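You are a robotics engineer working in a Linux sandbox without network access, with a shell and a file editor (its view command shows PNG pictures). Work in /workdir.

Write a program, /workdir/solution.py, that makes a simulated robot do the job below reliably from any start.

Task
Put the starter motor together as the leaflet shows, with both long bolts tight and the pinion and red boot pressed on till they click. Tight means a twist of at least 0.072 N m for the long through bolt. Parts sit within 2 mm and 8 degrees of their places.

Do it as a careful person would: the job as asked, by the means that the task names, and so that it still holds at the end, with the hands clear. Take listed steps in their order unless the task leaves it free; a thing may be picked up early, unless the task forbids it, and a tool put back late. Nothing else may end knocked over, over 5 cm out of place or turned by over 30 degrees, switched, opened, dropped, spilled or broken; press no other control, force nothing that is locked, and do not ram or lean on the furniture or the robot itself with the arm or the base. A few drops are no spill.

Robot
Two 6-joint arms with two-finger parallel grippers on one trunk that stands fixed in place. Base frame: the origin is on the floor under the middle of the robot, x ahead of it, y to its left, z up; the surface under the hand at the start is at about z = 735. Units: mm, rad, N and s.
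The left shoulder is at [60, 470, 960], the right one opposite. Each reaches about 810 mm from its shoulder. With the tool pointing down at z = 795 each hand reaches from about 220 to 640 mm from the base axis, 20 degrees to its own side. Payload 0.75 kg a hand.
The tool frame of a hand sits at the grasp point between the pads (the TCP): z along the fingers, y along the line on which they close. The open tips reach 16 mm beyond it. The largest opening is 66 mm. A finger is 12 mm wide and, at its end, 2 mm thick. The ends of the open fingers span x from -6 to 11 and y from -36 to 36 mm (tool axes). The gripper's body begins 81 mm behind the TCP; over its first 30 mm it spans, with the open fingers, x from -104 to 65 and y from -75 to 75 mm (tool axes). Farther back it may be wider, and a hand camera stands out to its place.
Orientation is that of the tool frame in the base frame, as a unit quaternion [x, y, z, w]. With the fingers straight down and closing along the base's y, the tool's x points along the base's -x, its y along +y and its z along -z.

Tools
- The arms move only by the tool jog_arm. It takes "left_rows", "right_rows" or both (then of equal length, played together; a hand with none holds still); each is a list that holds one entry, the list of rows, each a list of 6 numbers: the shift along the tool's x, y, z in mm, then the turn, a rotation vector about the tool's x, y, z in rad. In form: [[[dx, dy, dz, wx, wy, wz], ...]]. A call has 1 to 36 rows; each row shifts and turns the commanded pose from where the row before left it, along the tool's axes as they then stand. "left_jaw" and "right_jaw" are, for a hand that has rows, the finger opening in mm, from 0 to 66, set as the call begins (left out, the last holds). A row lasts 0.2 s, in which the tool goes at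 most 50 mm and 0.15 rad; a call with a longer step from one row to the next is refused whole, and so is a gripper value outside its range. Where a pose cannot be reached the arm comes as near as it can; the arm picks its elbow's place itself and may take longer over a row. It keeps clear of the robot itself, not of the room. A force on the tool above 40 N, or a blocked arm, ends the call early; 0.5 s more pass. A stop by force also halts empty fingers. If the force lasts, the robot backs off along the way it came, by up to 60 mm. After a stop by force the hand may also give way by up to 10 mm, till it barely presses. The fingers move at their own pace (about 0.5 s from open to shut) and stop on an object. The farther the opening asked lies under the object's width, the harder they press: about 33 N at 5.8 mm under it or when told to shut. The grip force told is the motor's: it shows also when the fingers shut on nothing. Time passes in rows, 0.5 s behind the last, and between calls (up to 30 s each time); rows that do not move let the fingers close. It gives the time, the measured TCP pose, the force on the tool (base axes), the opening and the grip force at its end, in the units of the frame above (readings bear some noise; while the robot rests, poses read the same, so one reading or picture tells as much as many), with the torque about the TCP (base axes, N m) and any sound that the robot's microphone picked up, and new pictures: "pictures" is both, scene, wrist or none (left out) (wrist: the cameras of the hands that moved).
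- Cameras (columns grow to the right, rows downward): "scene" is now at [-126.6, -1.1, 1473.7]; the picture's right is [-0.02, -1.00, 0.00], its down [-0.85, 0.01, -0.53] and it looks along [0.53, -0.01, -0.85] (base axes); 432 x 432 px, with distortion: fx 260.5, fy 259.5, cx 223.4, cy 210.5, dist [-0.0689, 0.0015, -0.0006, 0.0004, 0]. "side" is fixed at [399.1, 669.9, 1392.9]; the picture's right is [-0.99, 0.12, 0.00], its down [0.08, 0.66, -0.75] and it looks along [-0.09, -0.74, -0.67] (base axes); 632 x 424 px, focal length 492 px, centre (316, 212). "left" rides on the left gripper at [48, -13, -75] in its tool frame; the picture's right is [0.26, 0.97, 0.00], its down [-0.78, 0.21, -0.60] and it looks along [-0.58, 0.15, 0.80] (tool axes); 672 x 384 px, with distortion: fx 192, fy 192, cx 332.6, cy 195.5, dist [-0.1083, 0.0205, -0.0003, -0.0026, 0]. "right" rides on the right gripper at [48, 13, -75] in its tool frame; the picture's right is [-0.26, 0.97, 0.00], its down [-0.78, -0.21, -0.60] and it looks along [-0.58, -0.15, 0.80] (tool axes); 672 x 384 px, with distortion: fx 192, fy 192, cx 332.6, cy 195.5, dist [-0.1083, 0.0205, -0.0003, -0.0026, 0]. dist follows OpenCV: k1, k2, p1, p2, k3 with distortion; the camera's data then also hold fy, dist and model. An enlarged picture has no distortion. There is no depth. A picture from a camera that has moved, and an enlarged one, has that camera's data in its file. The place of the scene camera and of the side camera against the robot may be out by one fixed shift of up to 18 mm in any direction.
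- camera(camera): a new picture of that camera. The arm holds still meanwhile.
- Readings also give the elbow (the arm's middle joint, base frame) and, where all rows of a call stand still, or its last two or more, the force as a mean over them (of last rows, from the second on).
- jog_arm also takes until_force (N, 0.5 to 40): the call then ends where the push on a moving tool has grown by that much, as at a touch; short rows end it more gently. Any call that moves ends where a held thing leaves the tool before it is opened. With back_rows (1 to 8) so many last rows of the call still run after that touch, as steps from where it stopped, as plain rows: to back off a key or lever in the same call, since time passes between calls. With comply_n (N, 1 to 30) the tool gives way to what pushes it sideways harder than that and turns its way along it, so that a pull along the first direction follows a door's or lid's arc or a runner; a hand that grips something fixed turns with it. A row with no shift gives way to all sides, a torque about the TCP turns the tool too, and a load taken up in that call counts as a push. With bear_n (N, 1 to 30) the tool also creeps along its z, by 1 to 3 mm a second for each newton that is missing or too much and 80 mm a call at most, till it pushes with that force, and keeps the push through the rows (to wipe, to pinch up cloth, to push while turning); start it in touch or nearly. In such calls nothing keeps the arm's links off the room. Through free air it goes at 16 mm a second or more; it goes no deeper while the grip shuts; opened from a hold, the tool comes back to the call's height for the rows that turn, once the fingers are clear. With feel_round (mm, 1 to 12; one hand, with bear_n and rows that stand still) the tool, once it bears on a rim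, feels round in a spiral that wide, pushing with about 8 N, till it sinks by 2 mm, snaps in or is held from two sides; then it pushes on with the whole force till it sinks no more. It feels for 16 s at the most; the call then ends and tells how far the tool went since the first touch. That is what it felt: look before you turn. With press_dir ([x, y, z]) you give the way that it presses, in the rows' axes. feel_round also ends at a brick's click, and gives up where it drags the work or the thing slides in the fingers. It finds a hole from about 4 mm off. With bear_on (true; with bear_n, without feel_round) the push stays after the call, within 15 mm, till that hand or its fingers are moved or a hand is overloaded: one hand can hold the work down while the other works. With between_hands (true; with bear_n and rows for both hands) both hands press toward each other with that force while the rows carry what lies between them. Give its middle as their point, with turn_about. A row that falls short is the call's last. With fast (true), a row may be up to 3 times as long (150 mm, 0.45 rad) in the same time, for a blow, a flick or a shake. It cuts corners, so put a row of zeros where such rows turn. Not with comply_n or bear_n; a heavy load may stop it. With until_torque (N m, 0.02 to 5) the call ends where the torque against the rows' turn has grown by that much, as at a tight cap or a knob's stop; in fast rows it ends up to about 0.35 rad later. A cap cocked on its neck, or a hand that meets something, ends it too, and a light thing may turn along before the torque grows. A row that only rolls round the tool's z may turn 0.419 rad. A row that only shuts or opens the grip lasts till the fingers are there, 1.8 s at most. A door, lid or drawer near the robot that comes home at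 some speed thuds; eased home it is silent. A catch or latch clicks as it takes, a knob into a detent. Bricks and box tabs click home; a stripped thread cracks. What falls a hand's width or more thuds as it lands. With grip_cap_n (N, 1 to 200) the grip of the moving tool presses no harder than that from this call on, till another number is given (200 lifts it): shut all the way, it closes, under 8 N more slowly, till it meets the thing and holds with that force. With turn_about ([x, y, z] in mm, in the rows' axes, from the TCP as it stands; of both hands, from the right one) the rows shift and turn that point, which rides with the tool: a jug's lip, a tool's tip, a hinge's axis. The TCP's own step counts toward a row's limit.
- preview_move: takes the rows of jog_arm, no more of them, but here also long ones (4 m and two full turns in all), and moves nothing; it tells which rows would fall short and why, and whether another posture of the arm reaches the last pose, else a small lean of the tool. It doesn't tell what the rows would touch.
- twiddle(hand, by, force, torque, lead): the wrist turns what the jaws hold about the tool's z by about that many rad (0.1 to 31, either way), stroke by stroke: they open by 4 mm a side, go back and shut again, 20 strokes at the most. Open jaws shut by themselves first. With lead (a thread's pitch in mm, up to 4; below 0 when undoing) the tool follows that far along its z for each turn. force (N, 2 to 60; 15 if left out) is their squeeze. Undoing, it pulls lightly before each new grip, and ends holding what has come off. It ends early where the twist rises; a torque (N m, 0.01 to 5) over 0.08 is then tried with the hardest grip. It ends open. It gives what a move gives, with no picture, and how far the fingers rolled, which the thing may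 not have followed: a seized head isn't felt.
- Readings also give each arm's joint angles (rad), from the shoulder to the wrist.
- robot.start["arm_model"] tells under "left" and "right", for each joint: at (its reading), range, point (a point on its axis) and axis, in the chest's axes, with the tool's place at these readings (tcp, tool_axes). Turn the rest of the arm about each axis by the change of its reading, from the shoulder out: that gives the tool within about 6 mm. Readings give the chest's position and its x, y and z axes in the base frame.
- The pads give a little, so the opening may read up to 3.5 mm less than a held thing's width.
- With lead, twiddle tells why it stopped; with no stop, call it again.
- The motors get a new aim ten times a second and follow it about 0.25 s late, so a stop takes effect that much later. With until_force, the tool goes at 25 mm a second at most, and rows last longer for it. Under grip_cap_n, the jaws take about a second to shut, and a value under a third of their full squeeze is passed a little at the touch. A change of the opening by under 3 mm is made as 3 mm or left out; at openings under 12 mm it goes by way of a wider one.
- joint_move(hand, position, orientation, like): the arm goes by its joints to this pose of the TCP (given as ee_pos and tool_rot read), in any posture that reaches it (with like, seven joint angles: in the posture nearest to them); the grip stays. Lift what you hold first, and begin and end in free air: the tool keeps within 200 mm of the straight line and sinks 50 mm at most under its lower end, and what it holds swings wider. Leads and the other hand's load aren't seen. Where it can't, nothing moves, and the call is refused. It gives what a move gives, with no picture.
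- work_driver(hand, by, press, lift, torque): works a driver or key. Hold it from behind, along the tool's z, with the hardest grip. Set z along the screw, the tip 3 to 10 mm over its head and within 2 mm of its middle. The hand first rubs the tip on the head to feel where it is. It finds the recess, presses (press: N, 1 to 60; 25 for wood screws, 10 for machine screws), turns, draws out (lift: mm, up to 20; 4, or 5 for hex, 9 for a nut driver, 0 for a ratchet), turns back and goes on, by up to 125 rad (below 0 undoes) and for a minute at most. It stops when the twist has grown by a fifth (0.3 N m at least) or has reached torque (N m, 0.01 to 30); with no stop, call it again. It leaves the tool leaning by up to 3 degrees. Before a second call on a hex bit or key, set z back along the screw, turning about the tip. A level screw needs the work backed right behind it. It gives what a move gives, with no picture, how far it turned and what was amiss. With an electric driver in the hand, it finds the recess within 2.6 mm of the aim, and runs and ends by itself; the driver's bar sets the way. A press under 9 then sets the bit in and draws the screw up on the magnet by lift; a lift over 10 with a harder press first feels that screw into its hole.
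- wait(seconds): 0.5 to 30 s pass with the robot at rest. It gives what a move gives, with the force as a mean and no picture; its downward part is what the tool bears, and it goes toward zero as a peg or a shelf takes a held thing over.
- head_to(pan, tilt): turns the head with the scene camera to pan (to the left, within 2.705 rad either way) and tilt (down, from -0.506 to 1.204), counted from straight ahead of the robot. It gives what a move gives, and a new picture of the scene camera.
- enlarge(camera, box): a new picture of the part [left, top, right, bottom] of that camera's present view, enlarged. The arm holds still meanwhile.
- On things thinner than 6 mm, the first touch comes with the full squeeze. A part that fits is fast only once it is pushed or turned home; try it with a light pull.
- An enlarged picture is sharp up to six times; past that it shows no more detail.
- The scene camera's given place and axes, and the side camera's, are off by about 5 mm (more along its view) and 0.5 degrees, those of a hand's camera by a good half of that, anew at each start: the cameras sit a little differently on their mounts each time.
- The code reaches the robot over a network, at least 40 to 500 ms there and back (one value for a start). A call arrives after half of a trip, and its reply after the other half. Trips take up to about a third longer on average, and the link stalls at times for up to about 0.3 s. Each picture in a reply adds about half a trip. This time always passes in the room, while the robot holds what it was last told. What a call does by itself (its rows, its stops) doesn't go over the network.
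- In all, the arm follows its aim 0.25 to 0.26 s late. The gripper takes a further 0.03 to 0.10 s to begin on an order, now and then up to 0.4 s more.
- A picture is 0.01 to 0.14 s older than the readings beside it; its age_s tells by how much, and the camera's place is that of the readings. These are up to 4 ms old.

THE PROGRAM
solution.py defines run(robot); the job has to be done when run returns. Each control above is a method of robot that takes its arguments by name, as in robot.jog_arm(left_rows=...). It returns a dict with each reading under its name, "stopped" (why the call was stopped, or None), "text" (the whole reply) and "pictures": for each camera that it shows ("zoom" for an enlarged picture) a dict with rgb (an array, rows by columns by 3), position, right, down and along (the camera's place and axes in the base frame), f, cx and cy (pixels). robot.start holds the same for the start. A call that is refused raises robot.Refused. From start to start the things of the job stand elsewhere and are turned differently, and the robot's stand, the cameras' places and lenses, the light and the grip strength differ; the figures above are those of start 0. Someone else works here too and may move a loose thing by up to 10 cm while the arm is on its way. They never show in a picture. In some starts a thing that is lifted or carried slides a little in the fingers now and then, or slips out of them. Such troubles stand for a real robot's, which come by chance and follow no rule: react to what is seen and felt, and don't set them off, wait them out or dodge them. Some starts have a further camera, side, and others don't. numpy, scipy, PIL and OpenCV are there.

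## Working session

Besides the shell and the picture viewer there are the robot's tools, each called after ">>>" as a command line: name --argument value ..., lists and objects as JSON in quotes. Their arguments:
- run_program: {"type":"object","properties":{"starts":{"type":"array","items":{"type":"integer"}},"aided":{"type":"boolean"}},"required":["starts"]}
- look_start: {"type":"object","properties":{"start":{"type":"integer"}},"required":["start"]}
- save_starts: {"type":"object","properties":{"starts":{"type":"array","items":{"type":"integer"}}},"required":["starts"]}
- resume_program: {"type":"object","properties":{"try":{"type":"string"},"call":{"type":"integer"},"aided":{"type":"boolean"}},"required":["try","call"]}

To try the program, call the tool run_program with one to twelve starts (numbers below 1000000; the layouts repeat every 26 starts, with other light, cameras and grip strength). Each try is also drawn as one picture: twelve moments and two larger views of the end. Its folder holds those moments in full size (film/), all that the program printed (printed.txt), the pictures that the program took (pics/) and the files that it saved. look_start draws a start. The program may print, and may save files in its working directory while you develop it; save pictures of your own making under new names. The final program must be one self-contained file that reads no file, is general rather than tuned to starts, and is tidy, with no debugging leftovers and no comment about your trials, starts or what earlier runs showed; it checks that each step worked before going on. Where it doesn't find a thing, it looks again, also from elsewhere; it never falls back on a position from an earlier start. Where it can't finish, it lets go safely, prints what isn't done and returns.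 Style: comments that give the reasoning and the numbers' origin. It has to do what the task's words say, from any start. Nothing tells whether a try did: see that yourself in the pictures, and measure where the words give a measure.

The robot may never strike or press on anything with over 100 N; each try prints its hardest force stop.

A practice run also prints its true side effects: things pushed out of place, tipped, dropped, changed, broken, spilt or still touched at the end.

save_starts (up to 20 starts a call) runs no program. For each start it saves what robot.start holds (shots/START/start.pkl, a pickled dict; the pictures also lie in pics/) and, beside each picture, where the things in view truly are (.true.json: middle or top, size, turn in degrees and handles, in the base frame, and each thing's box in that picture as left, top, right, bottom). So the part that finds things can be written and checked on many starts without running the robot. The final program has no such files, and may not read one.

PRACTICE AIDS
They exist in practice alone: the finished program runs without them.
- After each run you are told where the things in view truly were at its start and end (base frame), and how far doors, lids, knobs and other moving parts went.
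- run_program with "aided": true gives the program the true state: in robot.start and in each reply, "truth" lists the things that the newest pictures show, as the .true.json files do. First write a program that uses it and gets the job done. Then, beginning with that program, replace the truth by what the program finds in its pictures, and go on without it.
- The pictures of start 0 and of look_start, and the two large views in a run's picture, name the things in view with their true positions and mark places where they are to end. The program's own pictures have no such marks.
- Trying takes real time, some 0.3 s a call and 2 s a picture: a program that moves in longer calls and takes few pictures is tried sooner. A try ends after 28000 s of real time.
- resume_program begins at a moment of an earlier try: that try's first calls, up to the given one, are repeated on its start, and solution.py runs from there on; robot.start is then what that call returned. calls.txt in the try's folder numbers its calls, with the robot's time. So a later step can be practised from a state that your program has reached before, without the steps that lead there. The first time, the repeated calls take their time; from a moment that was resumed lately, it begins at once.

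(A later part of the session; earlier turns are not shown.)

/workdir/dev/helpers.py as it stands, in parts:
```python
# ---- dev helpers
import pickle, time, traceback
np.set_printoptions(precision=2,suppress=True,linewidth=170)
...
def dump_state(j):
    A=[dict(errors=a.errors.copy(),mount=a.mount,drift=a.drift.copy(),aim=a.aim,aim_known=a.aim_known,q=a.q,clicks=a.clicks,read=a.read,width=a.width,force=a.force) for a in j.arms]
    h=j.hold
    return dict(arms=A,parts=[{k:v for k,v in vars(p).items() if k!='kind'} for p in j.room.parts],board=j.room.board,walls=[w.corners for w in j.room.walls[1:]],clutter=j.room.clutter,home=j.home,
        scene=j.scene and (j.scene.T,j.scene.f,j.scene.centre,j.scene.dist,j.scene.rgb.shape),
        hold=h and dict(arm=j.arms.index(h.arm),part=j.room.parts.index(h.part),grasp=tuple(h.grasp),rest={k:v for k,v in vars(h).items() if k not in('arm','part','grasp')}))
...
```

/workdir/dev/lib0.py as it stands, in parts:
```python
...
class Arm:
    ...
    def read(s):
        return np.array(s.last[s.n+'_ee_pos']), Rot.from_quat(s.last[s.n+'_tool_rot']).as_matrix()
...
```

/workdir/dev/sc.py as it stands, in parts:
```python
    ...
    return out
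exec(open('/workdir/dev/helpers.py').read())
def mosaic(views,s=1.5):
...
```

```bash
cd /workdir; cat src/l_hands.py src/m_fit.py
```

```text
# ---------------------------------------------------------------------------
# Taking parts up and putting them down
# ---------------------------------------------------------------------------

CARRY_MARGIN = 20  # mm round a carried part, which may slide in the fingers on the way
SQUEEZE = {SHIM: 10, BOOT: 5}  # N, for the thin and the soft; all else gets what the gripper has


class Hold:
    """A part in a hand."""

    def __init__(self, plan, part):
        self.arm, self.grasp, self.target, self.part, self.source = plan.arm, plan.grasp, plan.target, part, part.T
        self.in_tool, self.cant = inv(self.arm.tool) @ part.T, np.eye(4)
        self.felt = np.zeros(3)  # how far it has been felt to lie from where it is seen, in the tool's axes
        # The fingers have drawn it to their middle.
        self.in_tool[1, 3] -= apply(self.in_tool, self.grasp.point)[1]

    @property
    def T(self):
        return self.arm.tool @ self.in_tool

    @property
    def hull(self):
        kind = self.part.kind
        ends = [(kind.radius * math.cos(a), kind.radius * math.sin(a), z)
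                for a in np.arange(12) * 30 * DEG for z in (0, kind.height)]
        return Hull(apply(self.in_tool, ends), False)

    @property
    def uncanted(self):
        return self.T @ inv(self.cant)

    def tool_for(self, T):
        return T @ self.cant @ inv(self.in_tool)

    def lies_lower(self, by):
        """A touch has shown that. One camera errs mostly in depth, so it lies that much farther along the line of sight."""
        sight = self.in_tool[:3, 3] - self.arm.mount[:3, 3]
        step = sight * min(by, 2.5) / max(-self.arm.tool[2, :3] @ sight, 0.6 * np.linalg.norm(sight))
        self.felt, self.in_tool = self.felt + step, pose(step) @ self.in_tool


def standoff(T, part):
    """The shift that takes the fingertips of a tool at T back from a part, and clear of its top."""
    tips = apply(T, (TIP_MIDDLE, 0, TIP))
    return approach(T) * (np.clip(apply(part.T, part.kind.outline)[:, 2].max() - tips[2], 0, 25) + 9)


class Handler(Scout):
    def pick(self, part, plan):
        arm, grasp, kind = plan.arm, plan.grasp, part.kind
        self.use(arm)
        T = part.T @ grasp.T
        back = standoff(T, part)
        self.room.travel(arm, pose(back) @ T, margin=12, jaw=grasp.opening)
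        # A last look, from almost where the hand will grip, takes out the arm's own errors.
        view = arm.look(self.frame(part, part.T, 6))
        fit = match(kind.solids, [part.T], view, 5, [3, 3, 3, 0.01, 0.01, 0.05], self.surroundings(part), start=5.5)
        note("pregrasp", kind, view, fit)
        if fit.share < SEEN:
            self.miss(part)
            raise Trouble(f"the {kind.name} is not where it was")
        part.T = fit.T if kind.fold else nearest_alike(kind, fit.T, part.T)
        T, point = part.T @ grasp.T, apply(inv(grasp.T), grasp.point)
        arm.go(pose(back / 2) @ T)
        arm.go(T)
        arm.settle(T, point, across=0.8, along=0.5, tries=8)
        note("grasp", kind, miss=apply(arm.tool, point) - apply(T, point))
        arm.set_jaw(0, rows=1, grip_cap_n=SQUEEZE.get(kind, 200))
        arm.set_jaw(0)
        note("shut", kind, width=arm.width)
        if not grasp.holds(arm.width):
            part.mishaps.append((arm, T[:3, :3]))
            raise Trouble(f"the fingers shut to {arm.width:.1f} mm on the {kind.name}")
        arm.hold, part.T = Hold(plan, part), None
        if kind is BOLT and fit.T[2, 2] > 0.9:
            # It comes out of a hole along its own axis.
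            arm.go(arm.within_reach(pose(fit.T[:3, 2] * 64) @ arm.tool))
        self.room.lift_clear(arm)
        self.check_hold()

    def check_hold(self):
        """See how the part sits in the fingers; it may have slid since the last look."""
        hold = self.hold
        arm, kind = hold.arm, hold.part.kind
        if not hold.grasp.holds(arm.width):
            raise Trouble(f"the {kind.name} has left the fingers")
        # Between flat fingers it can shift along them and swing about the closing line, but little else.
        axes = np.kron(np.eye(2), arm.tool[:3, :3])
        spread = axes @ np.diag(np.square([2, 0.5, 2, 0.02, 0.05, 0.03])) @ axes.T
        # The rubber boot flattens between them, to 0.5 mm more than they read.
        flattened = (1 - (arm.width + 0.5) / hold.grasp.width) * (kind is BOOT)
        shape = pose(axes=np.eye(3) - flattened * np.outer(hold.in_tool[1, :3], hold.in_tool[1, :3]))
        solids = [Placed(solid, shape @ pose(-hold.grasp.point)) for solid in kind.solids]
        T = arm.tool @ pose(-hold.felt) @ hold.in_tool @ pose(hold.grasp.point)
        others = self.room.bodies([hold.part], T[:3, 3])
        view = arm.look(self.frame(hold.part, hold.T, 4))
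        fit = match(solids, [T], view, 2.5, spread, others, start=5.5)
        if fit.share < SEEN + 0.04:
            view = arm.look(self.frame(hold.part, hold.T, 12))
            swings = [nudge(T, np.r_[0, 0, 0, axes[:3, 1] * a * DEG]) for a in range(-36, 37, 6)]
            swung = match(solids, swings, view, 11, 4 * spread, others, 4)
            fit = swung if swung.share > max(SEEN, fit.share + 0.05) else fit
        fit = fit._replace(T=fit.T @ pose(-hold.grasp.point))
        note("hold", kind, view, fit, change=gap(hold.in_tool, pose(hold.felt) @ inv(view.tool) @ fit.T))
        if fit.share < SEEN - 0.08:
            raise Trouble(f"the {kind.name} is not seen in the fingers")
        hold.in_tool = pose(hold.felt) @ inv(view.tool) @ fit.T

    def let_go(self):
        """Take the push off, open a little and leave upward."""
        hold, arm = self.hold, self.hold.arm
        arm.follow([arm.q], free=False)
        hold.part.T, arm.hold = hold.T, None
        arm.set_jaw(min(hold.grasp.width + RELEASE, 66), grip_cap_n=200)
        arm.go(pose(standoff(arm.tool, hold.part)) @ arm.tool)
        arm.go(arm.within_reach(up(12) @ arm.tool))
        # Wide open, the fingers hide least from the camera.
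        for opening in (66, 50, 36):
            if opening > arm.width and self.room.clearance(arm.tool, fingers(opening), self.room.cloud()) > 4:
                return arm.set_jaw(opening)

    def put_down(self, T):
        hold, hold.cant = self.hold, np.eye(4)
        self.room.travel(hold.arm, hold.tool_for(up(20) @ T), CARRY_MARGIN)
        # Even if it is not seen, it is better set down than let fall.
        with contextlib.suppress(Trouble):
            self.check_hold()
        for height in (6, 1, -3):
            hold.arm.go(hold.tool_for(up(height) @ T), free=height > 3)
        self.let_go()


# ---------------------------------------------------------------------------
# Putting a part into the motor
# ---------------------------------------------------------------------------

# A soft arm that presses down also slides away from its shoulder. So a part comes down a little short
# of its hole and slides in. For each try: by how much short, and how far to the side (mm).
TRIES = [(1.1, 0), (1.1, 0), (0.3, 0), (1.9, 0), (1.1, 0.6), (1.1, -0.6), (0, 0), (1.1, 0), (2.5, 0), (0.7, 0)]
AWKWARD = 24  # a plan that costs more than this is weighed against a detour
ROUND_THE_RING = (((0, 0, 0.8), 57.2, None),)
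# The fingertips press on the gear beside the hub, and on the boot's top: their opening, and their
# height over the seat. Before they click, the pinion stands 0.7 mm proud and the boot 1.8 mm.
PRESS_POINTS = {PINION: (13, 10.9), BOOT: (0, 19.8)}
# A push fit takes up to 45 N, and the joints' friction takes up some 7 N more.
# The robot's own force limit ends the last of these pushes.
PUSHES = 14, 21, 27, 32, 36, 46, 52, 58


def askew(kind, seated):
    """Ways in which a part may sit badly: cocked on one edge, a brush tipped out of its
    box, or a bolt that hangs in the cover with its foot beside the hole."""
    pivot, lift = (Z * 62, 0) if kind is BOLT else (kind.middle, kind.radius)
    tilts = np.array({BOLT: [5], BRUSH: [10, 28, 46]}.get(kind, [8])) * DEG
    return [seated @ pose(pivot + Z * lift * math.sin(tilt), rot(rot(Z * a * DEG) @ X * tilt)) @ pose(-pivot)
            for tilt in tilts for a in range(0, 360, 45)]


class Fitter(Handler):
    def guide(self, step):
        return next(p for p in self.fitted if p.kind is step.guide)

    def course(self, step, height):
        """The pose of a step's part at this height over its seat."""
        guide, seat = self.guide(step), np.array(step.seat, float)
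        # The guide's mouth may lie off its ideal place; armature and cover give way as the part goes down.
        mouth = (*seat[:2], ARMATURE.height if step.guide is ARMATURE else 0)
        off = apply(guide.in_motor, mouth) - mouth
        share = min(max(height, 0) / step.mouth, 1) if step.guide in (ARMATURE, COVER) else 1
        turn = heading(guide.in_motor) if step.guide is HOLDER else 0
        return self.bracket.T @ pose(seat + off * [share, share, 0] + Z * height) @ spin(turn)

    def on_motor(self, T):
        return T is not None and np.linalg.norm((T - self.bracket.T)[:2, 3]) < 52

    def aim(self, T):
        """The tool pose that puts the held part at T, or at what counts as T, with the least turn."""
        return self.hold.tool_for(nearest_alike(self.hold.part.kind, T, self.hold.uncanted))

    def height(self, step):
        return apply(inv(self.bracket.T), self.hold.uncanted[:3, 3])[2] - step.seat[2]

    def wish(self, kind):
        """What a grasp has to allow at the seat of the next part of this kind: the arguments of `Planner.move`."""
        step = [s for s in STEPS if s.kind is kind][sum(p.kind is kind for p in self.fitted)]
        seat = up(step.release) @ self.bracket.T @ pose(step.seat)
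        return look_alikes(kind, seat), step.clear + 9, step.most_lean, step.cant

    def shift(self, part, detour):
        note("detour", part.kind, cost=detour.cost, arm=detour.arm.side, lean=detour.grasp.lean)
        self.pick(part, detour)
        self.put_down(detour.target)

    def move_aside(self, part, near):
        """Lay a part down near a place, ready for its own turn. Returns whether there was a way."""
        self.locate(part)
        detour = Planner(self.room, self.arms, part).detour(near, *self.wish(part.kind))
        if detour:
            self.shift(part, detour)
        return bool(detour)

    def fetch(self, part):
        """Take the part in a grasp that will do for its seat. If need be, it is first
        laid down another way, or a taller neighbour is moved out of the hand's way."""
        for _ in range(5):
            if not self.on_motor(part.T):
                self.locate(part)
            planner, wish = Planner(self.room, self.arms, part), self.wish(part.kind)
            plan = planner.move(part.T, *wish)
            detour = (not plan or plan.cost > AWKWARD) and planner.detour((part.centre + self.bracket.centre) / 2, *wish)
            if plan and not (detour and detour.cost + EXTRA_MOVE < plan.cost):
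                note("plan", part.kind, cost=plan.cost, arm=plan.arm.side, lean=plan.grasp.lean)
                return self.pick(part, plan)
            if detour:
                self.shift(part, detour)
                continue
            ways = [(p, (p.centre - part.centre) * [1, 1, 0]) for p in self.room.parts
                    if p.in_motor is None and p.T is not None and p is not part]
            ways.sort(key=lambda way: np.linalg.norm(way[1]) - way[0].kind.height)
            if not any(self.move_aside(p, p.centre + 150 * unit(way)) for p, way in ways[:2]
                       if np.linalg.norm(way) < 40 + p.kind.height + p.kind.radius):
                break
        raise Trouble(f"there is no way to take hold of the {part.kind.name}")

    def look_again(self, step, height):
        """See both the held part and the place at this height that it has to pass."""
        self.check_hold()
        self.sight_motor(self.hold.arm, self.course(step, height)[:3, 3], self.guide(step))

    def insert(self, step):
        hold, arm = self.hold, self.hold.arm
        self.use(arm)
        hold.cant, above = hold.grasp.cant(step.cant), self.course(step, step.clear + 15)
        self.room.travel(arm, arm.within_reach(hold.tool_for(nearest_alike(step.kind, above, hold.target))), CARRY_MARGIN)
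        self.look_again(step, step.mouth)
        T = self.aim(self.course(step, step.release))
        if not np.isfinite(arm.strain(T)) or leeway(self.room, T, arm.width, self.room.cloud()) < -2:
            raise Trouble(f"the {step.kind.name} sits badly in the fingers")
        arm.go(self.aim(self.course(step, step.clear + 4)))
        if step.cant:
            return self.hover(step)
        outward, level = unit((hold.T[:3, 3] - arm.shoulder) * [1, 1, 0]), step.mouth
        for short, aside in TRIES:
            shift = pose(aside * np.cross(Z, outward) - short * outward)
            arm.go(self.aim(shift @ self.course(step, level + 4.5)))
            self.look_again(step, level)
            arm.settle(self.aim(shift @ self.course(step, level + 3)), hold.in_tool[:3, 3], across=0.5, along=1.3, tries=5)
            note("settled", step.kind, off=gap(shift @ self.course(step, level + 3), hold.T)[:3])
            level = self.lower(step, shift @ self.course(step, level))
            if 1.5 < level < step.inside and step.kind is not BOOT:
                # Caught on a rim, it may have swung in the fingers instead of going down.
                self.check_hold()
                level = self.height(step)
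                if angle_between(hold.T[:3, 2], Z) > 8 * DEG:
                    raise Trouble(f"the {step.kind.name} has tipped in the fingers")
            if level < step.inside:
                return
            if step.mouth + 0.6 < level < step.mouth + 4 and np.linalg.norm(hold.felt) < 2:
                hold.lies_lower(level - step.mouth - 0.2)
                level = self.height(step)
        raise Trouble(f"the {step.kind.name} does not go in")

    def lower(self, step, first):
        """Go down by way of the pose `first`, in short moves that keep the push under 8 N,
        until the part goes no farther. Returns the height reached."""
        arm = self.hold.arm
        way = arm.line(self.aim(first))
        while True:
            height = self.height(step)
            arm.follow(way + arm.line(self.aim(self.course(step, max(height - 6.5, -3))), *way[-1:]), free=False)
            way = []
            note("lower", step.kind, h=self.height(step), off=gap(self.course(step, self.height(step)), self.hold.T)[:2], F=arm.force)
            if self.height(step) > height - 0.8 or self.height(step) < 1:
                return self.height(step)
            if step.kind is BOLT and 14 < self.height(step) < step.mouth - 5:
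                # It is through the cover's ear, and its foot has still to find the bracket's.
                arm.go(self.aim(self.course(step, 8)))
                self.look_again(step, 0)
                arm.settle(self.aim(self.course(step, 6)), self.hold.in_tool[:3, 3], across=0.8, along=2.5, tries=4)

    def hover(self, step):
        """A finger inside the ring cannot pass the spigot: the ring is let go just above it."""
        hold, arm = self.hold, self.hold.arm
        for height in (step.mouth + 30, step.mouth + 7):
            arm.go(self.aim(self.course(step, height)))
            self.look_again(step, step.mouth)
        spigot = apply(self.bracket.T, BRACKET.cloud)
        for height in np.arange(step.mouth + 0.5, step.mouth + 7, 0.5):
            T = self.aim(self.course(step, height))
            if self.room.clearance(T, fingers(arm.width), spigot) > 1.5:
                break
        arm.settle(T, apply(hold.in_tool, hold.grasp.point), across=0.4, along=0.7, tries=10)
        note("settled", step.kind, off=gap(self.course(step, height), hold.uncanted)[:3], h=height)

    def centre_ring(self, step, ring):
        """A ring that hangs on the spigot lies off centre, and by 3 mm off its outer side dips below the
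        flange. One finger scoops that side up and in; then both close round the ring to just its width."""
        seat, cloud = self.course(step, 0), self.room.cloud([ring])
        off = (ring.centre - seat[:3, 3]) * [1, 1, 0]
        way, beyond = unit(off), np.clip(np.linalg.norm(off) - 2, 0, 4)
        across = np.cross(Z, way)

        def scoop(T):
            """T, shifted toward the ring and tipped about its far fingertip."""
            far_tip = T[:3, 3] + TIP * T[:3, 2] - 33 * way
            return pose(far_tip + beyond * way, rot(across * beyond / 66)) @ pose(-far_tip) @ T

        choices = [(arm.strain(seat @ g.T) + 25 * ((seat @ g.T)[:3, 1] @ across) ** 2 + g.lean / 5, arm, g)
                   for g in grasps(RING, ROUND_THE_RING) if g.lean <= 36 for arm in self.arms]
        for cost, arm, grasp in sorted(choices, key=lambda choice: choice[0]):
            T = seat @ grasp.T
            if np.isfinite(cost) and all(leeway(self.room, up(1) @ P, 66, cloud) >= 0 for P in (T, scoop(T))):
                break
        else:
            raise Trouble("there is no way to get at the seal ring")
        self.use(arm)
        self.room.travel(arm, up(100) @ T, jaw=66)
        for height in (20, 9):
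            self.sight_motor(arm, ring.centre)
            T = self.course(step, 0) @ grasp.T
            arm.go(up(height) @ scoop(T))
        if beyond > 0.5:
            arm.settle(scoop(T), Z * TIP, across=0.7, along=0.6, tries=8)
            arm.go(pose(Z * 0.5 - 2.5 * way) @ T, pace=2, free=False)
        arm.settle(T, Z * TIP, across=0.6, along=0.5, tries=8)
        note("centre", RING, off=gap(T, arm.tool), lean=grasp.lean, cost=cost, ring=off)
        for opening in (grasp.width, 66):
            # The robot ends the call when the ring drops away from the fingers.
            with contextlib.suppress(Stopped):
                arm.set_jaw(opening)
        self.room.lift_clear(arm)

    def touch_top(self, step, part):
        """Set an arm's fingertips on a part that has to be pressed, and return the arm."""
        opening, level = PRESS_POINTS[step.kind]
        cloud, top = self.room.cloud([part]), pose(self.course(step, level)[:3, 3])
        # The hand leans a little, so that it is the tips' lower corner that bears, 1 mm off the axis.
        leans = [(tilt, pose(axes=hand_axes(yaw * DEG, tilt * DEG)) @ pose((-TIP_MIDDLE - 4 * np.sign(tilt), 0, -TIP)))
                 for yaw in range(0, 360, 15) for tilt in range(-37, 40, 5) if abs(tilt) > 2]
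        choices = [(arm.strain(top @ T) + (tilt / 8) ** 2, arm, T) for tilt, T in leans for arm in self.arms]
        for cost, arm, T in sorted(choices, key=lambda choice: choice[0]):
            if np.isfinite(cost) and leeway(self.room, up(-2) @ top @ T, opening, cloud) > 1:
                break
        else:
            raise Trouble(f"there is no way to get at the {step.kind.name}")
        note("plan", step.kind, cost=cost, arm=arm.side, lean=math.acos(-T[2, 2]) / DEG)
        self.use(arm)
        self.room.travel(arm, up(14) @ top @ T, margin=12, jaw=opening)
        for height in (6, 2):
            self.sight_motor(arm, top[:3, 3], self.guide(step))
            top = pose(self.course(step, level)[:3, 3])
            arm.go(up(height) @ top @ T)
        arm.settle(up(2) @ top @ T, Z * TIP, across=0.6, along=1, tries=8)
        for _ in range(4):
            height = arm.tool[2, 3]
            arm.go(up(height - 4 - (top @ T)[2, 3]) @ top @ T, free=False)
            note("touch", step.kind, off=gap(top @ T, arm.tool), F=arm.force)
            if arm.tool[2, 3] > height - 1:
                break
        return arm

    @property
    def clicks(self):
        return sum(arm.clicks for arm in self.arms)

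    def press_home(self, step, part, clicks):
        """Press harder and harder until more than so many clicks have been heard."""
        if self.clicks == clicks:
            arm = self.touch_top(step, part)
            for push in PUSHES:
                with contextlib.suppress(Stopped):
                    arm.bear(push, 6)
                note("press", step.kind, push=push, F=arm.force, z=arm.tool[2, 3])
                if self.clicks > clicks:
                    break
            arm.bear(0)
            self.room.lift_clear(arm)
        if self.clicks == clicks:
            raise Trouble(f"the {step.kind.name} does not click")
        if not self.inspect(step, part):
            raise Trouble(f"the {step.kind.name} is not in its place")

    def inspect(self, step, part):
        """Whether a part has gone home; a second look, from elsewhere, has the last word.
        If it has not, it keeps the pose in which it is seen, or None."""
        kind, left = step.kind, part.T
        for yaw in (0, 60):
            part.T = nearest_alike(kind, self.course(step, 0), left)
            top = apply(part.T, Z * kind.height)
            near = [arm for arm in self.arms if not yaw and kind is not BOLT and np.linalg.norm(arm.tool[:3, 3] - top) < 70]
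            arm = near[0] if near else self.look_at(top, 45, yaw, apply(part.T, Z * 4) if kind is BOLT else None)
            self.sight_motor(arm, part.centre)
            part.T = seated = nearest_alike(kind, self.course(step, 0), left)
            view, others = arm.look(self.frame(part, seated, 9)), self.surroundings(part)
            # If its guide holds it sideways, its place in the picture tells its height.
            home = fit_edges(kind.solids, seated, [view], [0.4, 0.4, 2, 0.015, 0.015, 0.05], others, 8)
            guesses = [left] + askew(kind, seated) + [up(h) @ seated for h in (0, step.inside, step.mouth)]
            free = match(kind.solids, guesses, view, 4 + 0.3 * kind.radius, [3, 3, 2, 0.06, 0.06, 0.06], others, 4, 5.5)
            off, free_off = gap(seated, home.T), gap(seated, free.T)
            note("inspect", kind, view, home, off=off, free=free_off, free_share=free.share)
            elsewhere = np.abs(free_off[:3]).max() > 2 or np.linalg.norm(free_off[3:]) > 5 * DEG
            astray = off[2] > (3.5 if kind in PRESS_POINTS else 1.8) or math.hypot(*off[:2]) > 2.3
            if home.share > SEEN - 0.03 and not astray and not (elsewhere and free.share > home.share + 0.08):
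                found = inv(self.bracket.T) @ home.T
                part.T, part.in_motor = home.T, pose([*found[:2, 3], step.seat[2]]) @ spin(heading(found))
                return True
        # Once round the armature, the ring can be nowhere else.
        part.T = free.T if free.share > SEEN - 0.08 * (kind is RING) else None
        return False
```

```bash
cd /workdir; cat src/n_job.py src/z_run.py
```

```text
# ---------------------------------------------------------------------------
# Turning the bolts with the fingers
# ---------------------------------------------------------------------------

EAR_TOP = 75.0  # the height of the cover's ears, on which the bolts' heads come down
BOLT_SEAT = EAR_TOP - 69.8  # the height of a bolt's foot then
HEAD_ROOM = 16  # the opening with which the fingers pass round a head, clear of the cover's boss
LEAD = 0.8 / (2 * math.pi)  # of an M5 thread, mm per rad
WOUND_BACK = -2.8  # rad; the wrist rolls by 3.05 either way


class Stroke(NamedTuple):
    off_axis: float  # how far from the wrist's axis the head is held
    height: float  # of the fingertips over the ear
    angle: float
    pace: float  # rad a row
    push: float  # N; without it the motor turns along with the bolt


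# The fingertips end 1.5 mm behind the wrist's axis. A head that is held near that axis can be spun a
# long way; one that may slip is held farther in, and turned by less than the cross in it repeats.
SPIN = Stroke(1.2, 1.3, -2 * WOUND_BACK, 0.3, 14)
NUDGE = Stroke(2.5, 0.6, 1.05, 0.05, 20)
WRING = Stroke(3, 0.6, 0.72, 0.01, 26)
# The wrist's torque reading is too coarse for a bolt this small, so the twist is told from the turn:
# fingers that squeeze with 33 N slip at about 0.09 N m, and a seated bolt gains 0.076 N m a rad.
# While they slip slowly, it creeps on by some 5 degrees a stroke.
TIGHT, SLIP_PER_N, TWIST_PER_RAD = 0.072, 0.09 / 33, 0.076


def cross_angle(view, T):
    """How the cross in the head of a bolt at T is turned, within a quarter turn."""
    grey = view.rgb.astype(np.float32).mean(2)

    def brightness(x, y, z):
        pixels = view.project(apply(T, np.stack(np.broadcast_arrays(x, y, z), -1))).astype(np.float32)
        return cv2.remap(grey, pixels[..., 0], pixels[..., 1], cv2.INTER_CUBIC)

    # The floor of the recess is as bright as the head's flat rim. Its walls are darker, but for glints.
    around = np.arange(36)[None] * 10 * DEG
    rim = np.median(brightness(3.25 * np.cos(around), 3.25 * np.sin(around), BOLT.height))
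    floor = np.minimum(brightness(*np.meshgrid(*[np.arange(-18, 19) / 10] * 2), BOLT.height - 2.2), rim)
    x, y = np.meshgrid(*[np.arange(-14, 15) / 10] * 2)

    def likeness(angle):
        across, along = np.sort(np.abs([x * math.cos(angle) + y * math.sin(angle), y * math.cos(angle) - x * math.sin(angle)]), 0)
        star = np.float32(1 / (1 + np.exp((across + 0.25 * along - 0.68) / 0.08)))
        return np.nan_to_num(cv2.matchTemplate(floor, star, cv2.TM_CCOEFF_NORMED, mask=np.float32(np.hypot(x, y) <= 1.4))).max()

    return max(np.arange(90) * DEG, key=likeness)


class Seat:
    """A hand's place over a bolt: the tool's axes, and where the hand has come to know the ear."""

    def __init__(self, bolt, arm, axes, ear):
        self.bolt, self.arm, self.axes, self.ear, self.squeeze = bolt, arm, axes, ear, 0


class Bolter(Fitter):
    def ear(self, bolt):
        return self.bracket.T @ pose((*bolt.in_motor[:2, 3], EAR_TOP))

    def sight_ear(self, bolt, views, level=None):
        """Where a bolt's ear is, from the motor's top alone. One view tells
        its height poorly, so that is then given as `level`."""
        top, ear = [p for p in self.fitted if p.kind in (COVER, BOLT)], self.ear(bolt)
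        solids = [Placed(solid, inv(ear) @ p.T) for p in top for solid in p.kind.solids]
        ear[2, 3] = level or ear[2, 3]
        fit = fit_edges(solids, ear, views, [2, 2, 0.1 if level else 2, 0.01, 0.01, 0.02], self.room.bodies(top, ear[:3, 3]), 8)
        self.place_motor(fit.T @ inv(self.ear(bolt)) @ self.bracket.T)
        note("ear", BOLT, views[-1], z=bolt.in_motor[2, 3], top=fit.share, change=gap(ear, fit.T))
        return fit.T[:3, 3]

    def track(self, seat):
        """Each grip drags the motor by a millimetre or two."""
        view = self.sight_motor(seat.arm, self.ear(seat.bolt)[:3, 3])
        seat.ear[:2] = self.sight_ear(seat.bolt, [view], seat.ear[2])[:2]

    def reach_over(self, bolt):
        """Bring the arm that stands upright most easily over a bolt, and wind its wrist back;
        on the way it sees the ear from three sides."""
        place = self.ear(bolt)[:3, 3]
        spots = [(arm, tilt, hand_axes(math.atan2(*(place - arm.shoulder)[1::-1]), tilt * DEG))
                 for arm in self.arms for tilt in range(0, 10, 2)]
        arm, _, axes = min(spots, key=lambda s: min(s[0].strain(pose(place, s[2]) @ up(-TIP)), 1e3) + 10 * s[1])
        self.use(arm)
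        self.room.travel(arm, arm.within_reach(up(36) @ pose(place, axes) @ up(-TIP)), jaw=HEAD_ROOM)
        self.sight_motor(arm, place)
        arm.go(arm.within_reach(up(15) @ pose(self.ear(bolt)[:3, 3], axes) @ up(-TIP)))
        views = []
        for angle in (1.4, -0.7, WOUND_BACK):
            arm.roll(angle - arm.rolled)
            views.append(arm.look(ball(self.ear(bolt)[:3, 3], 36)))
        seat = Seat(bolt, arm, axes, self.sight_ear(bolt, views))
        self.track(seat)
        return seat

    def take_head(self, seat, stroke):
        arm = seat.arm
        for _ in range(6):
            T = pose(seat.ear, seat.axes)
            T = T @ spin(heading(inv(T) @ arm.tool)) @ pose((-stroke.off_axis, 0, -TIP - stroke.height))
            arm.settle(T, Z * TIP, across=0.6, along=0.45, tries=12)
            arm.set_jaw(0, rows=1, grip_cap_n=200)
            note("nip", BOLT, miss=apply(inv(T), apply(arm.tool, Z * TIP)) - Z * TIP, width=arm.width, h=seat.ear[2])
            # The head reads 7.3 to 8.2 mm: a wider grip is on the ear, a narrower one on the head's bevel.
            seat.ear[2] += 0.5 * (arm.width > 9.5) - 0.3 * (arm.width < 7.2)
            if 7 < arm.width <= 9.5:
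                seat.squeeze = arm.squeeze
                return
            arm.set_jaw(HEAD_ROOM, rows=1)
            arm.go(up(2) @ T)
            self.track(seat)
        raise Trouble("the fingers miss the bolt's head")

    def turn(self, seat, stroke):
        """One stroke with a fresh grip. Returns how far the fingers turned before they left the head."""
        arm, bolt = seat.arm, seat.bolt
        self.take_head(seat, stroke)
        arm.bear(stroke.push, 2)
        start = arm.rolled
        with contextlib.suppress(Stopped):
            arm.roll(stroke.angle, stroke.pace)
        rolled = arm.rolled - start
        bolt.in_motor[2, 3] = max(bolt.in_motor[2, 3] - rolled * LEAD, BOLT_SEAT)
        note("stroke", BOLT, twist=stroke.pace, ended=arm.reply["stopped"], turned=rolled, F=arm.force, width=arm.width, y=bolt.in_motor[1, 3])
        arm.bear(0, 2)
        arm.set_jaw(HEAD_ROOM, rows=1)
        # Short strokes go on from where the last one ended, so that they drag the motor round, not away.
        if arm.rolled + max(stroke.angle, NUDGE.angle) > -WOUND_BACK:
            if stroke.off_axis > SPIN.off_axis:
                arm.go(up(7) @ arm.tool)
            arm.roll(WOUND_BACK - arm.rolled)
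        self.track(seat)
        return rolled

    def run_down(self, seat):
        """Spin a bolt down to a tenth of a millimetre above its seat, going by the thread's lead."""
        for _ in range(14):
            left = (seat.bolt.in_motor[2, 3] - BOLT_SEAT - 0.1) / LEAD
            if left < NUDGE.angle:
                return
            self.turn(seat, SPIN._replace(angle=left / math.ceil(left / SPIN.angle)))
        raise Trouble("a bolt cannot be spun")

    def draw_on(self, bolt):
        seat = self.reach_over(bolt)
        self.run_down(seat)
        self.room.lift_clear(seat.arm)

    def head_angle(self, seat):
        """How a bolt is turned in the motor, within a quarter turn."""
        T = pose(seat.bolt.T[:3, 3]) @ spin(heading(self.bracket.T))
        view = seat.arm.look(ball(apply(T, Z * BOLT.height), 8))
        head = match(BOLT.solids, [T], view, 1.5, [1, 1, 0.3, 0.002, 0.002, 0.002], self.surroundings(seat.bolt), start=4)
        angle = cross_angle(view, head.T)
        note("head", BOLT, view, head, angle=angle / DEG, change=gap(T, head.T))
        return angle

    def make_tight(self, bolt):
        """Turn a bolt till the fingers slip on it, and wring it on from there to a quarter over the
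        mark. It has to resist three strokes in a row, since one misread angle can feign two."""
        seat = self.reach_over(bolt)
        self.run_down(seat)
        angle = self.head_angle(seat)
        for _ in range(30):
            stroke = WRING if bolt.crept else NUDGE
            rolled, before, angle = self.turn(seat, stroke), angle, self.head_angle(seat)
            turned = wrap(before - angle - NUDGE.angle / 2, 90 * DEG) + NUDGE.angle / 2
            if rolled > stroke.angle / 2:
                bolt.crept = [] if turned > 0.7 * rolled else bolt.crept + [turned]
            twist = 0.9 * SLIP_PER_N * seat.squeeze + TWIST_PER_RAD * sum(bolt.crept[1:])
            note("turned", BOLT, by=turned / DEG, twist=twist)
            if len(bolt.crept) >= 3 and twist >= 1.25 * TIGHT:
                return self.room.lift_clear(seat.arm)
        raise Trouble("a bolt does not get tight")


# ---------------------------------------------------------------------------
# The whole job
# ---------------------------------------------------------------------------

PATIENCE = 900  # s after which no further attempt at one step is begun
EASY_STRETCH = 570  # mm from shoulder to wrist; beyond it an upright hand comes to rest 2 mm off in height


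class Job(Bolter):
    @property
    def clock(self):
        return max(arm.reply["clock"] for arm in self.arms)

    def stretch(self, T):
        """How far an arm has to stretch to turn the farther bolt of a motor at T."""
        wrists = apply(T, [(0, y, EAR_TOP + HAND_LENGTH - TIP) for y in (-EAR, EAR)])
        return max(min(np.linalg.norm(wrist - arm.shoulder) for arm in self.arms) for wrist in wrists)

    def set_bracket(self):
        """A bracket that stands too far off for that is set up to 40 mm nearer."""
        bracket = self.bracket
        if bracket.in_motor is not None and self.stretch(bracket.T) < EASY_STRETCH:
            return
        bracket.in_motor = None
        self.locate(bracket)
        if self.home is None:
            self.home, cloud = upright(bracket.T), self.room.cloud([bracket])[:, :2]
            spots = [pose(rot(Z * a * DEG) @ X * d) @ self.home for a in range(120, 241, 15) for d in (10, 20, 30, 40)]
            # Hands work within some 85 mm of the motor's axis.
            spot = min(spots, key=lambda T: self.stretch(T) + max(85 - np.linalg.norm(cloud - T[:2, 3], axis=1).min(), 0))
            plan = Planner(self.room, self.arms, bracket).move(bracket.T, [spot])
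            if plan:
                note("plan", BRACKET, cost=plan.cost, arm=plan.arm.side, lean=plan.grasp.lean)
                self.pick(bracket, plan)
                self.put_down(spot)
                self.locate(bracket)
        bracket.T, bracket.in_motor = upright(bracket.T), np.eye(4)

    def fit_part(self, step, part):
        for _ in range(4):
            if not self.hold and self.on_motor(part.T):
                if self.inspect(step, part):
                    return
                if part.kind is RING and part.T is not None:
                    self.centre_ring(step, part)
                    continue
            try:
                if not self.hold:
                    self.fetch(part)
            except Missing:
                # It may be in the motor after all: the next attempt looks there first.
                part.T = self.course(step, 0) if part.T is None else part.T
                raise
            self.insert(step)
            self.let_go()
        raise Trouble(f"the {step.kind.name} does not sit in its place")

    def recover(self, trouble, put_back):
        """After a mishap: take the hands up out of the parts, and see what is still held."""
        hold = self.hold
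        if hold:
            hold.arm.set_jaw(0)
            if not hold.grasp.holds(hold.arm.width):
                hold.part.T = hold.T if hold.part is not self.bracket and self.on_motor(hold.T) else None
                hold.arm.hold = None
        for arm in self.arms:
            if arm.tool[2, 3] < BOARD_Z + 150:
                if not arm.hold:
                    arm.set_jaw(min(arm.width + 8, 66), grip_cap_n=200)
                self.room.lift_clear(arm)
        if isinstance(trouble, Lost):
            self.find_motor()
        # Only a grasp that was chosen for a seat in the motor is of further use.
        if self.hold and (put_back or hold.part is self.bracket or not self.on_motor(hold.target)):
            T = hold.source
            if hold.part is not self.bracket and self.on_motor(T):
                T = pose(Planner(self.room, self.arms, hold.part).free_spots(T[:3, 3])[0]) @ spin(heading(T))
            try:
                self.put_down(T)
            except Trouble:
                self.let_go()

    def persist(self, action, *arguments):
        """Do it, and after a mishap do it again; at every second one, what is held is put back and taken anew."""
        last, began = None, self.clock
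        for attempt in range(7):
            if self.clock > began + PATIENCE:
                break
            try:
                if last:
                    self.recover(last, attempt % 2 == 0)
                return action(*arguments)
            except Trouble as trouble:
                print(f"Setback: {trouble}.")
                note("trouble", None, why=str(trouble))
                last = trouble
        raise last

    def tighten(self):
        """The first bolt is only run down at first, so that the cover is drawn on evenly.
        Since one bolt may ease the other, the second is tried again at the end."""
        first, second = (p for p in self.fitted if p.kind is BOLT)
        # The bolts have lined the cover up.
        for part in (self.guide(STEPS[9]), first, second):
            x, y, z = part.in_motor[:3, 3]
            part.in_motor = pose((0, round(y / EAR) * EAR, z))
        self.persist(self.draw_on, first)
        for bolt in (second, first, second):
            self.persist(self.make_tight, bolt)

    def carry_out(self, step):
        loose = [p for p in self.room.parts if p.kind is step.kind and p.in_motor is None]
        part, clicks = min(loose, key=lambda p: np.inf if p.T is None else -p.centre[1]), self.clicks
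        self.persist(self.fit_part, step, part)
        if step.kind in PRESS_POINTS:
            self.persist(self.press_home, step, part, clicks)

    def tasks(self):
        """The job in the leaflet's order: (what is done, how)."""
        yield "finding the parts", self.get_ready
        yield "setting the end bracket", functools.partial(self.persist, self.set_bracket)
        for step in STEPS:
            if step.kind is PINION:
                yield "tightening the bolts", self.tighten
            yield f"fitting the {step.kind.name}", functools.partial(self.carry_out, step)

    def stand_back(self):
        """Put down what is still held, and take both hands away."""
        for action in (lambda: self.recover(None, True), lambda: self.use(None)):
            try:
                action()
            except Trouble as trouble:
                print(f"The hands may not be clear: {trouble}.")


def run(robot):
    job = Job(robot)
    tasks = list(job.tasks())
    for index, (_, action) in enumerate(tasks):
        try:
            action()
        except (Trouble, robot.Refused) as trouble:
            print(f"Stopped, since {trouble}. Not done: {', '.join(what for what, _ in tasks[index:])}.")
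            break
    else:
        print("The starter motor is put together.")
    job.stand_back()
```

```bash
cd /workdir; ls -la runs/060_start*/log.pkl; mv runs/060_start65/log.pkl runs/060_start65/log.bad
python3 - <<'E'
s=open('dev/helpers.py').read()
s=s.replace("parts=[{k:v for k,v in vars(p).items() if k!='kind'} for p in j.room.parts]","parts=[{k:(list(v) if isinstance(v,list) else copy.deepcopy(v)) for k,v in vars(p).items() if k not in('kind','mishaps')} for p in j.room.parts]")
s=s.replace("import pickle, time, traceback","import pickle, time, traceback, copy")
open('dev/helpers.py','w').write(s)
E
cat dev/sc.py; python3 dev/br.py 60 29 33 43; cat runs/060_start65/printed.txt
```

```text
-rw-r--r-- 1 agent agent 31408016 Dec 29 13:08 runs/060_start29/log.pkl
-rw-r--r-- 1 agent agent 49459790 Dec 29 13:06 runs/060_start33/log.pkl
-rw-r--r-- 1 agent agent 31864897 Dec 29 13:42 runs/060_start43/log.pkl
-rw-r--r-- 1 agent agent  2917981 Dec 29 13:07 runs/060_start65/log.pkl
exec(open('/workdir/dev/env.py').read()); sys.path.append('/workdir/dev')
def unpack(p): return {**p,'rgb':cv2.imdecode(p['rgb'],1)}
def tiles(d): return [View(unpack(l['pic'])) for l in d['log'] if l['tag']=='tile']
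def full(d): return [View(unpack(l['pic'])) for l in d['log'] if l['tag']=='scene'][0]
def ortho(views,z,x0=200,x1=720,y0=-480,y1=480,s=1.5):
    xs=np.arange(x1,x0,-1/s); ys=np.arange(y1,y0,-1/s)
    P=np.stack([*np.meshgrid(xs,ys,indexing='ij'),np.full((len(xs),len(ys)),z)],-1)
    out=np.zeros(P.shape,np.uint8)
    for v in views:
        px=v.project(P).astype(np.float32); m=v.shows(P,1)
        out[m]=cv2.remap(v.rgb,px[...,0],px[...,1],cv2.INTER_LINEAR)[m]
    return out
exec(open('/workdir/dev/helpers.py').read())
def mosaic(views,s=1.5):
    eye=views[0].eye; x1,y1=720,500
    f=s*(eye[2]-745)
    rgb=ortho(views,745,x0=200,x1=x1,y0=-y1,y1=y1,s=s)
    return View(dict(rgb=rgb,f=f,cx=(y1-eye[1])*s,cy=(x1-eye[0])*s),pose(eye,np.c_[-Y,-X,-Z]))
def true_parts(truth):
    out=truth_parts(truth)
    for p in out:
        t=p.truth
        if t.get('tilt'):
            p.T=pose(t['centre'])@spin((t['yaw'])*DEG)@pose(axes=rot(Y*t['tilt']*DEG))@pose(-p.kind.middle)
    return out
def silhouette(view,body):
    px=view.project(apply(body[1],surface(body[0],6))); lo=np.maximum(px.min(0)-2,0).astype(int); hi=np.minimum(px.max(0)+3,[view.width,view.height]).astype(int)
    g=np.stack(np.meshgrid(np.arange(lo[0],hi[0]),np.arange(lo[1],hi[1])),-1).reshape(-1,2)
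    return g[np.isfinite(depth_along([body],view.eye,view.rays(g)))]
== start 29

59 bear r6/1 |-0
91 hold r18/3 |-0
125 brus l18/8 |8 |9 |6 |5 |6 |0
199 brus r6/2 |0
228 arma l36/7 |0 =>3.8 0.45
272 ring l6/2 | =>0.8 0.37 =>-1.1 0.33 centre
324 hous l30/6 |0
361 shim r0/0 |0
396 cove r0/0 |3 |1
438 bolt r6/0 |54 H466[-13.1 -1.4 -5.7|2.4 -10.6 0.3]0.12 {466 through bolt is not seen in fingers} H471[-2.1 -0.7 -7.3|1.5 -3.2 -0.1]0.12 {471 through bolt is not seen in fingers} H475[-9.3 1.3 -2.2|0.1 -6.9 0.1]0.10 loc0.32
496 bolt r6/0 M508:0.04 M509:0.08 {509 motor is not where it was} |53 H526[10.0 -2.0 -5.3|1.6 8.8 -0.7]0.17 {526 through bolt is not seen in fingers} H531[3.0 2.0 -1.1|-1.7 4.0 0.6]0.19 loc0.10 loc0.35 loc0.00 loc0.00 loc0.32 {596 through bolt is not to be found} M601:0.02 M602:0.12 {602 motor is not where it was} =>-0.7 0.18 =>-1.4 0.09 loc0.43
624 *bolt l78/31 pre0.30 {626 through bolt is not where it was}
== start 33

61 bear r18/2 |4 |2
101 hold l12/2 |0
131 brus l6/5 |7 |0 =>1.6 0.59
167 brus l24/2 |2
204 arma l18/1 |0
235 ring l0/1 | =>2.6 0.36 =>2.8 0.33 centre
292 hous l18/2 |-1
329 shim r6/0 |1
361 cove r6/0 |1
400 bolt r18/2 |60 H423[3.0 1.3 -2.3|-0.1 3.1 0.1]0.15 {423 through bolt is not seen in fingers} H428[-1.4 -2.1 3.4|1.4 2.6 -1.1]0.16 {428 through bolt is not seen in fingers} H432[-9.5 -2.1 2.9|1.7 -6.9 -0.8]0.23 loc0.33 loc0.39
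453 bolt r18/2 pre0.31 {455 through bolt is not where it was} loc0.28 loc0.26 loc0.30 loc0.23 loc0.22 loc0.27 {529 through bolt is not to be found} M533:0.02 M534:0.13 {534 motor is not where it was} =>-1.1 0.12 =>0.7 0.11 loc0.25 loc0.37
578 bolt l48/13 pre0.04 {580 through bolt is not where it was} loc0.07
604 bolt r48/15 pre0.17 {606 through bolt is not where it was}
== start 43

61 brac r12/0
85 bear l18/2 |3 |3 H119[-0.1 -0.0 -0.4|0.1 -6.1 -0.1]0.60 |2
137 hold l12/2 |0
168 brus l18/4 |0
201 brus r6/0 |0
231 arma l18/1 |11 |12 |12 |12 |12 |12 |12 |12 |1
336 ring l0/1 | =>2.7 0.57
377 hous l18/3 |0
415 shim r12/0 |1
449 cove r12/1 |4 |1
492 bolt r24/3 |0
536 bolt r6/1 |0.............. 56 43 12 -2 13 54 -6 M855:0.31 10 9 2
894 pini r48/7 |11 |1
941 pini l7/1 p9 p17 p21 <snap> p22
966 *boot r90/37
994 *boot r51/16
1023 boot r18/4 |13 |5 =>3.2 0.72
1063 boot l17/6 p9 <snap> p16
Setback: the seal ring is not seen in the fingers.
Setback: the seal ring is not seen in the fingers.
Setback: the through bolt is not seen in the fingers.
Setback: the through bolt is not seen in the fingers.
Setback: the fingers shut to 0.0 mm on the through bolt.
Setback: the through bolt is not where it was.
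Setback: the through bolt is not where it was.
Setback: there is no way to take hold of the through bolt.
Setback: there is no way to take hold of the through bolt.
GAVE UP fitting the through bolt there is no way to take hold of the through bolt
Traceback (most recent call last):
  File "solution.py", line 2676, in run
    robot=Recorder(robot); job=JOB[0]=Job(robot); go_on(robot,job)
                                                  ~~~~~^^^^^^^^^^^
  File "solution.py", line 2674, in go_on
    save(robot); print('cpu %.0f'%time.process_time())
    ~~~~^^^^^^^
  File "solution.py", line 2598, in save
    pickle.dump(dict(start=dict(robot.start),log=LOG,**kw),open(name,'wb'))
    ~~~~~~~~~~~^^^^^^^^^^^^^^^^^^^^^^^^^^^^^^^^^^^^^^^^^^^^^^^^^^^^^^^^^^^^
_pickle.PicklingError: Can't pickle <class '<run_path>.Arm'>: import of module '<run_path>' failed
```

```bash
cd /workdir; rm -f /tmp/a.png; python3 dev/rd.py 60 29 436-476 hold,motor | cut -c1-220
```

```text
436 817s inspect cover [0.0 -0.5 0.3|0.1 -0.3 -0.3] free=[0.0 -0.5 0.3|0.1 -0.4 -0.3] free_share=0.47 0.46
436 817s begin  task=11
438 824s locate bolt 0.67
438 824s plan bolt cost=0.46 arm=right lean=6
440 827s pregrasp bolt 0.62
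444 834s grasp bolt [-0.1 0.0 -0.1]
446 836s shut bolt width=8.20
449 841s hold bolt [-0.1 0.2 0.0|-0.2 -0.5 0.2] 0.66
451 845s hold bolt [-0.1 0.0 0.2|-0.0 0.0 0.1] 0.66
452 845s motor brack [-0.1 -0.2 0.7|0.0 -0.0 -0.1] 0.53
452 845s refit cover [-0.0 -0.0 0.0|-0.2 -0.1 -0.0] 0.49
455 851s hold bolt [0.0 -0.0 0.1|0.0 0.0 0.1] 0.65
456 851s motor brack [-0.0 -0.1 -0.1|0.0 0.0 0.0] 0.53
456 851s refit cover [0.0 0.0 0.0|-0.1 -0.0 -0.1] 0.50
461 862s settled bolt [-1.0 -1.0 0.3]
   lower 60.7(1.2,-1.4) 54.4(1.2,-1.6)
466 868s hold bolt [-13.1 -1.4 -5.7|2.4 -10.6 0.3] 0.12
466 868s trouble  why=the through bolt is not seen in the fingers
471 877s hold bolt [-2.1 -0.7 -7.3|1.5 -3.2 -0.1] 0.12
471 877s trouble  why=the through bolt is not seen in the fingers
475 883s hold bolt [-9.3 1.3 -2.2|0.1 -6.9 0.1] 0.10
```

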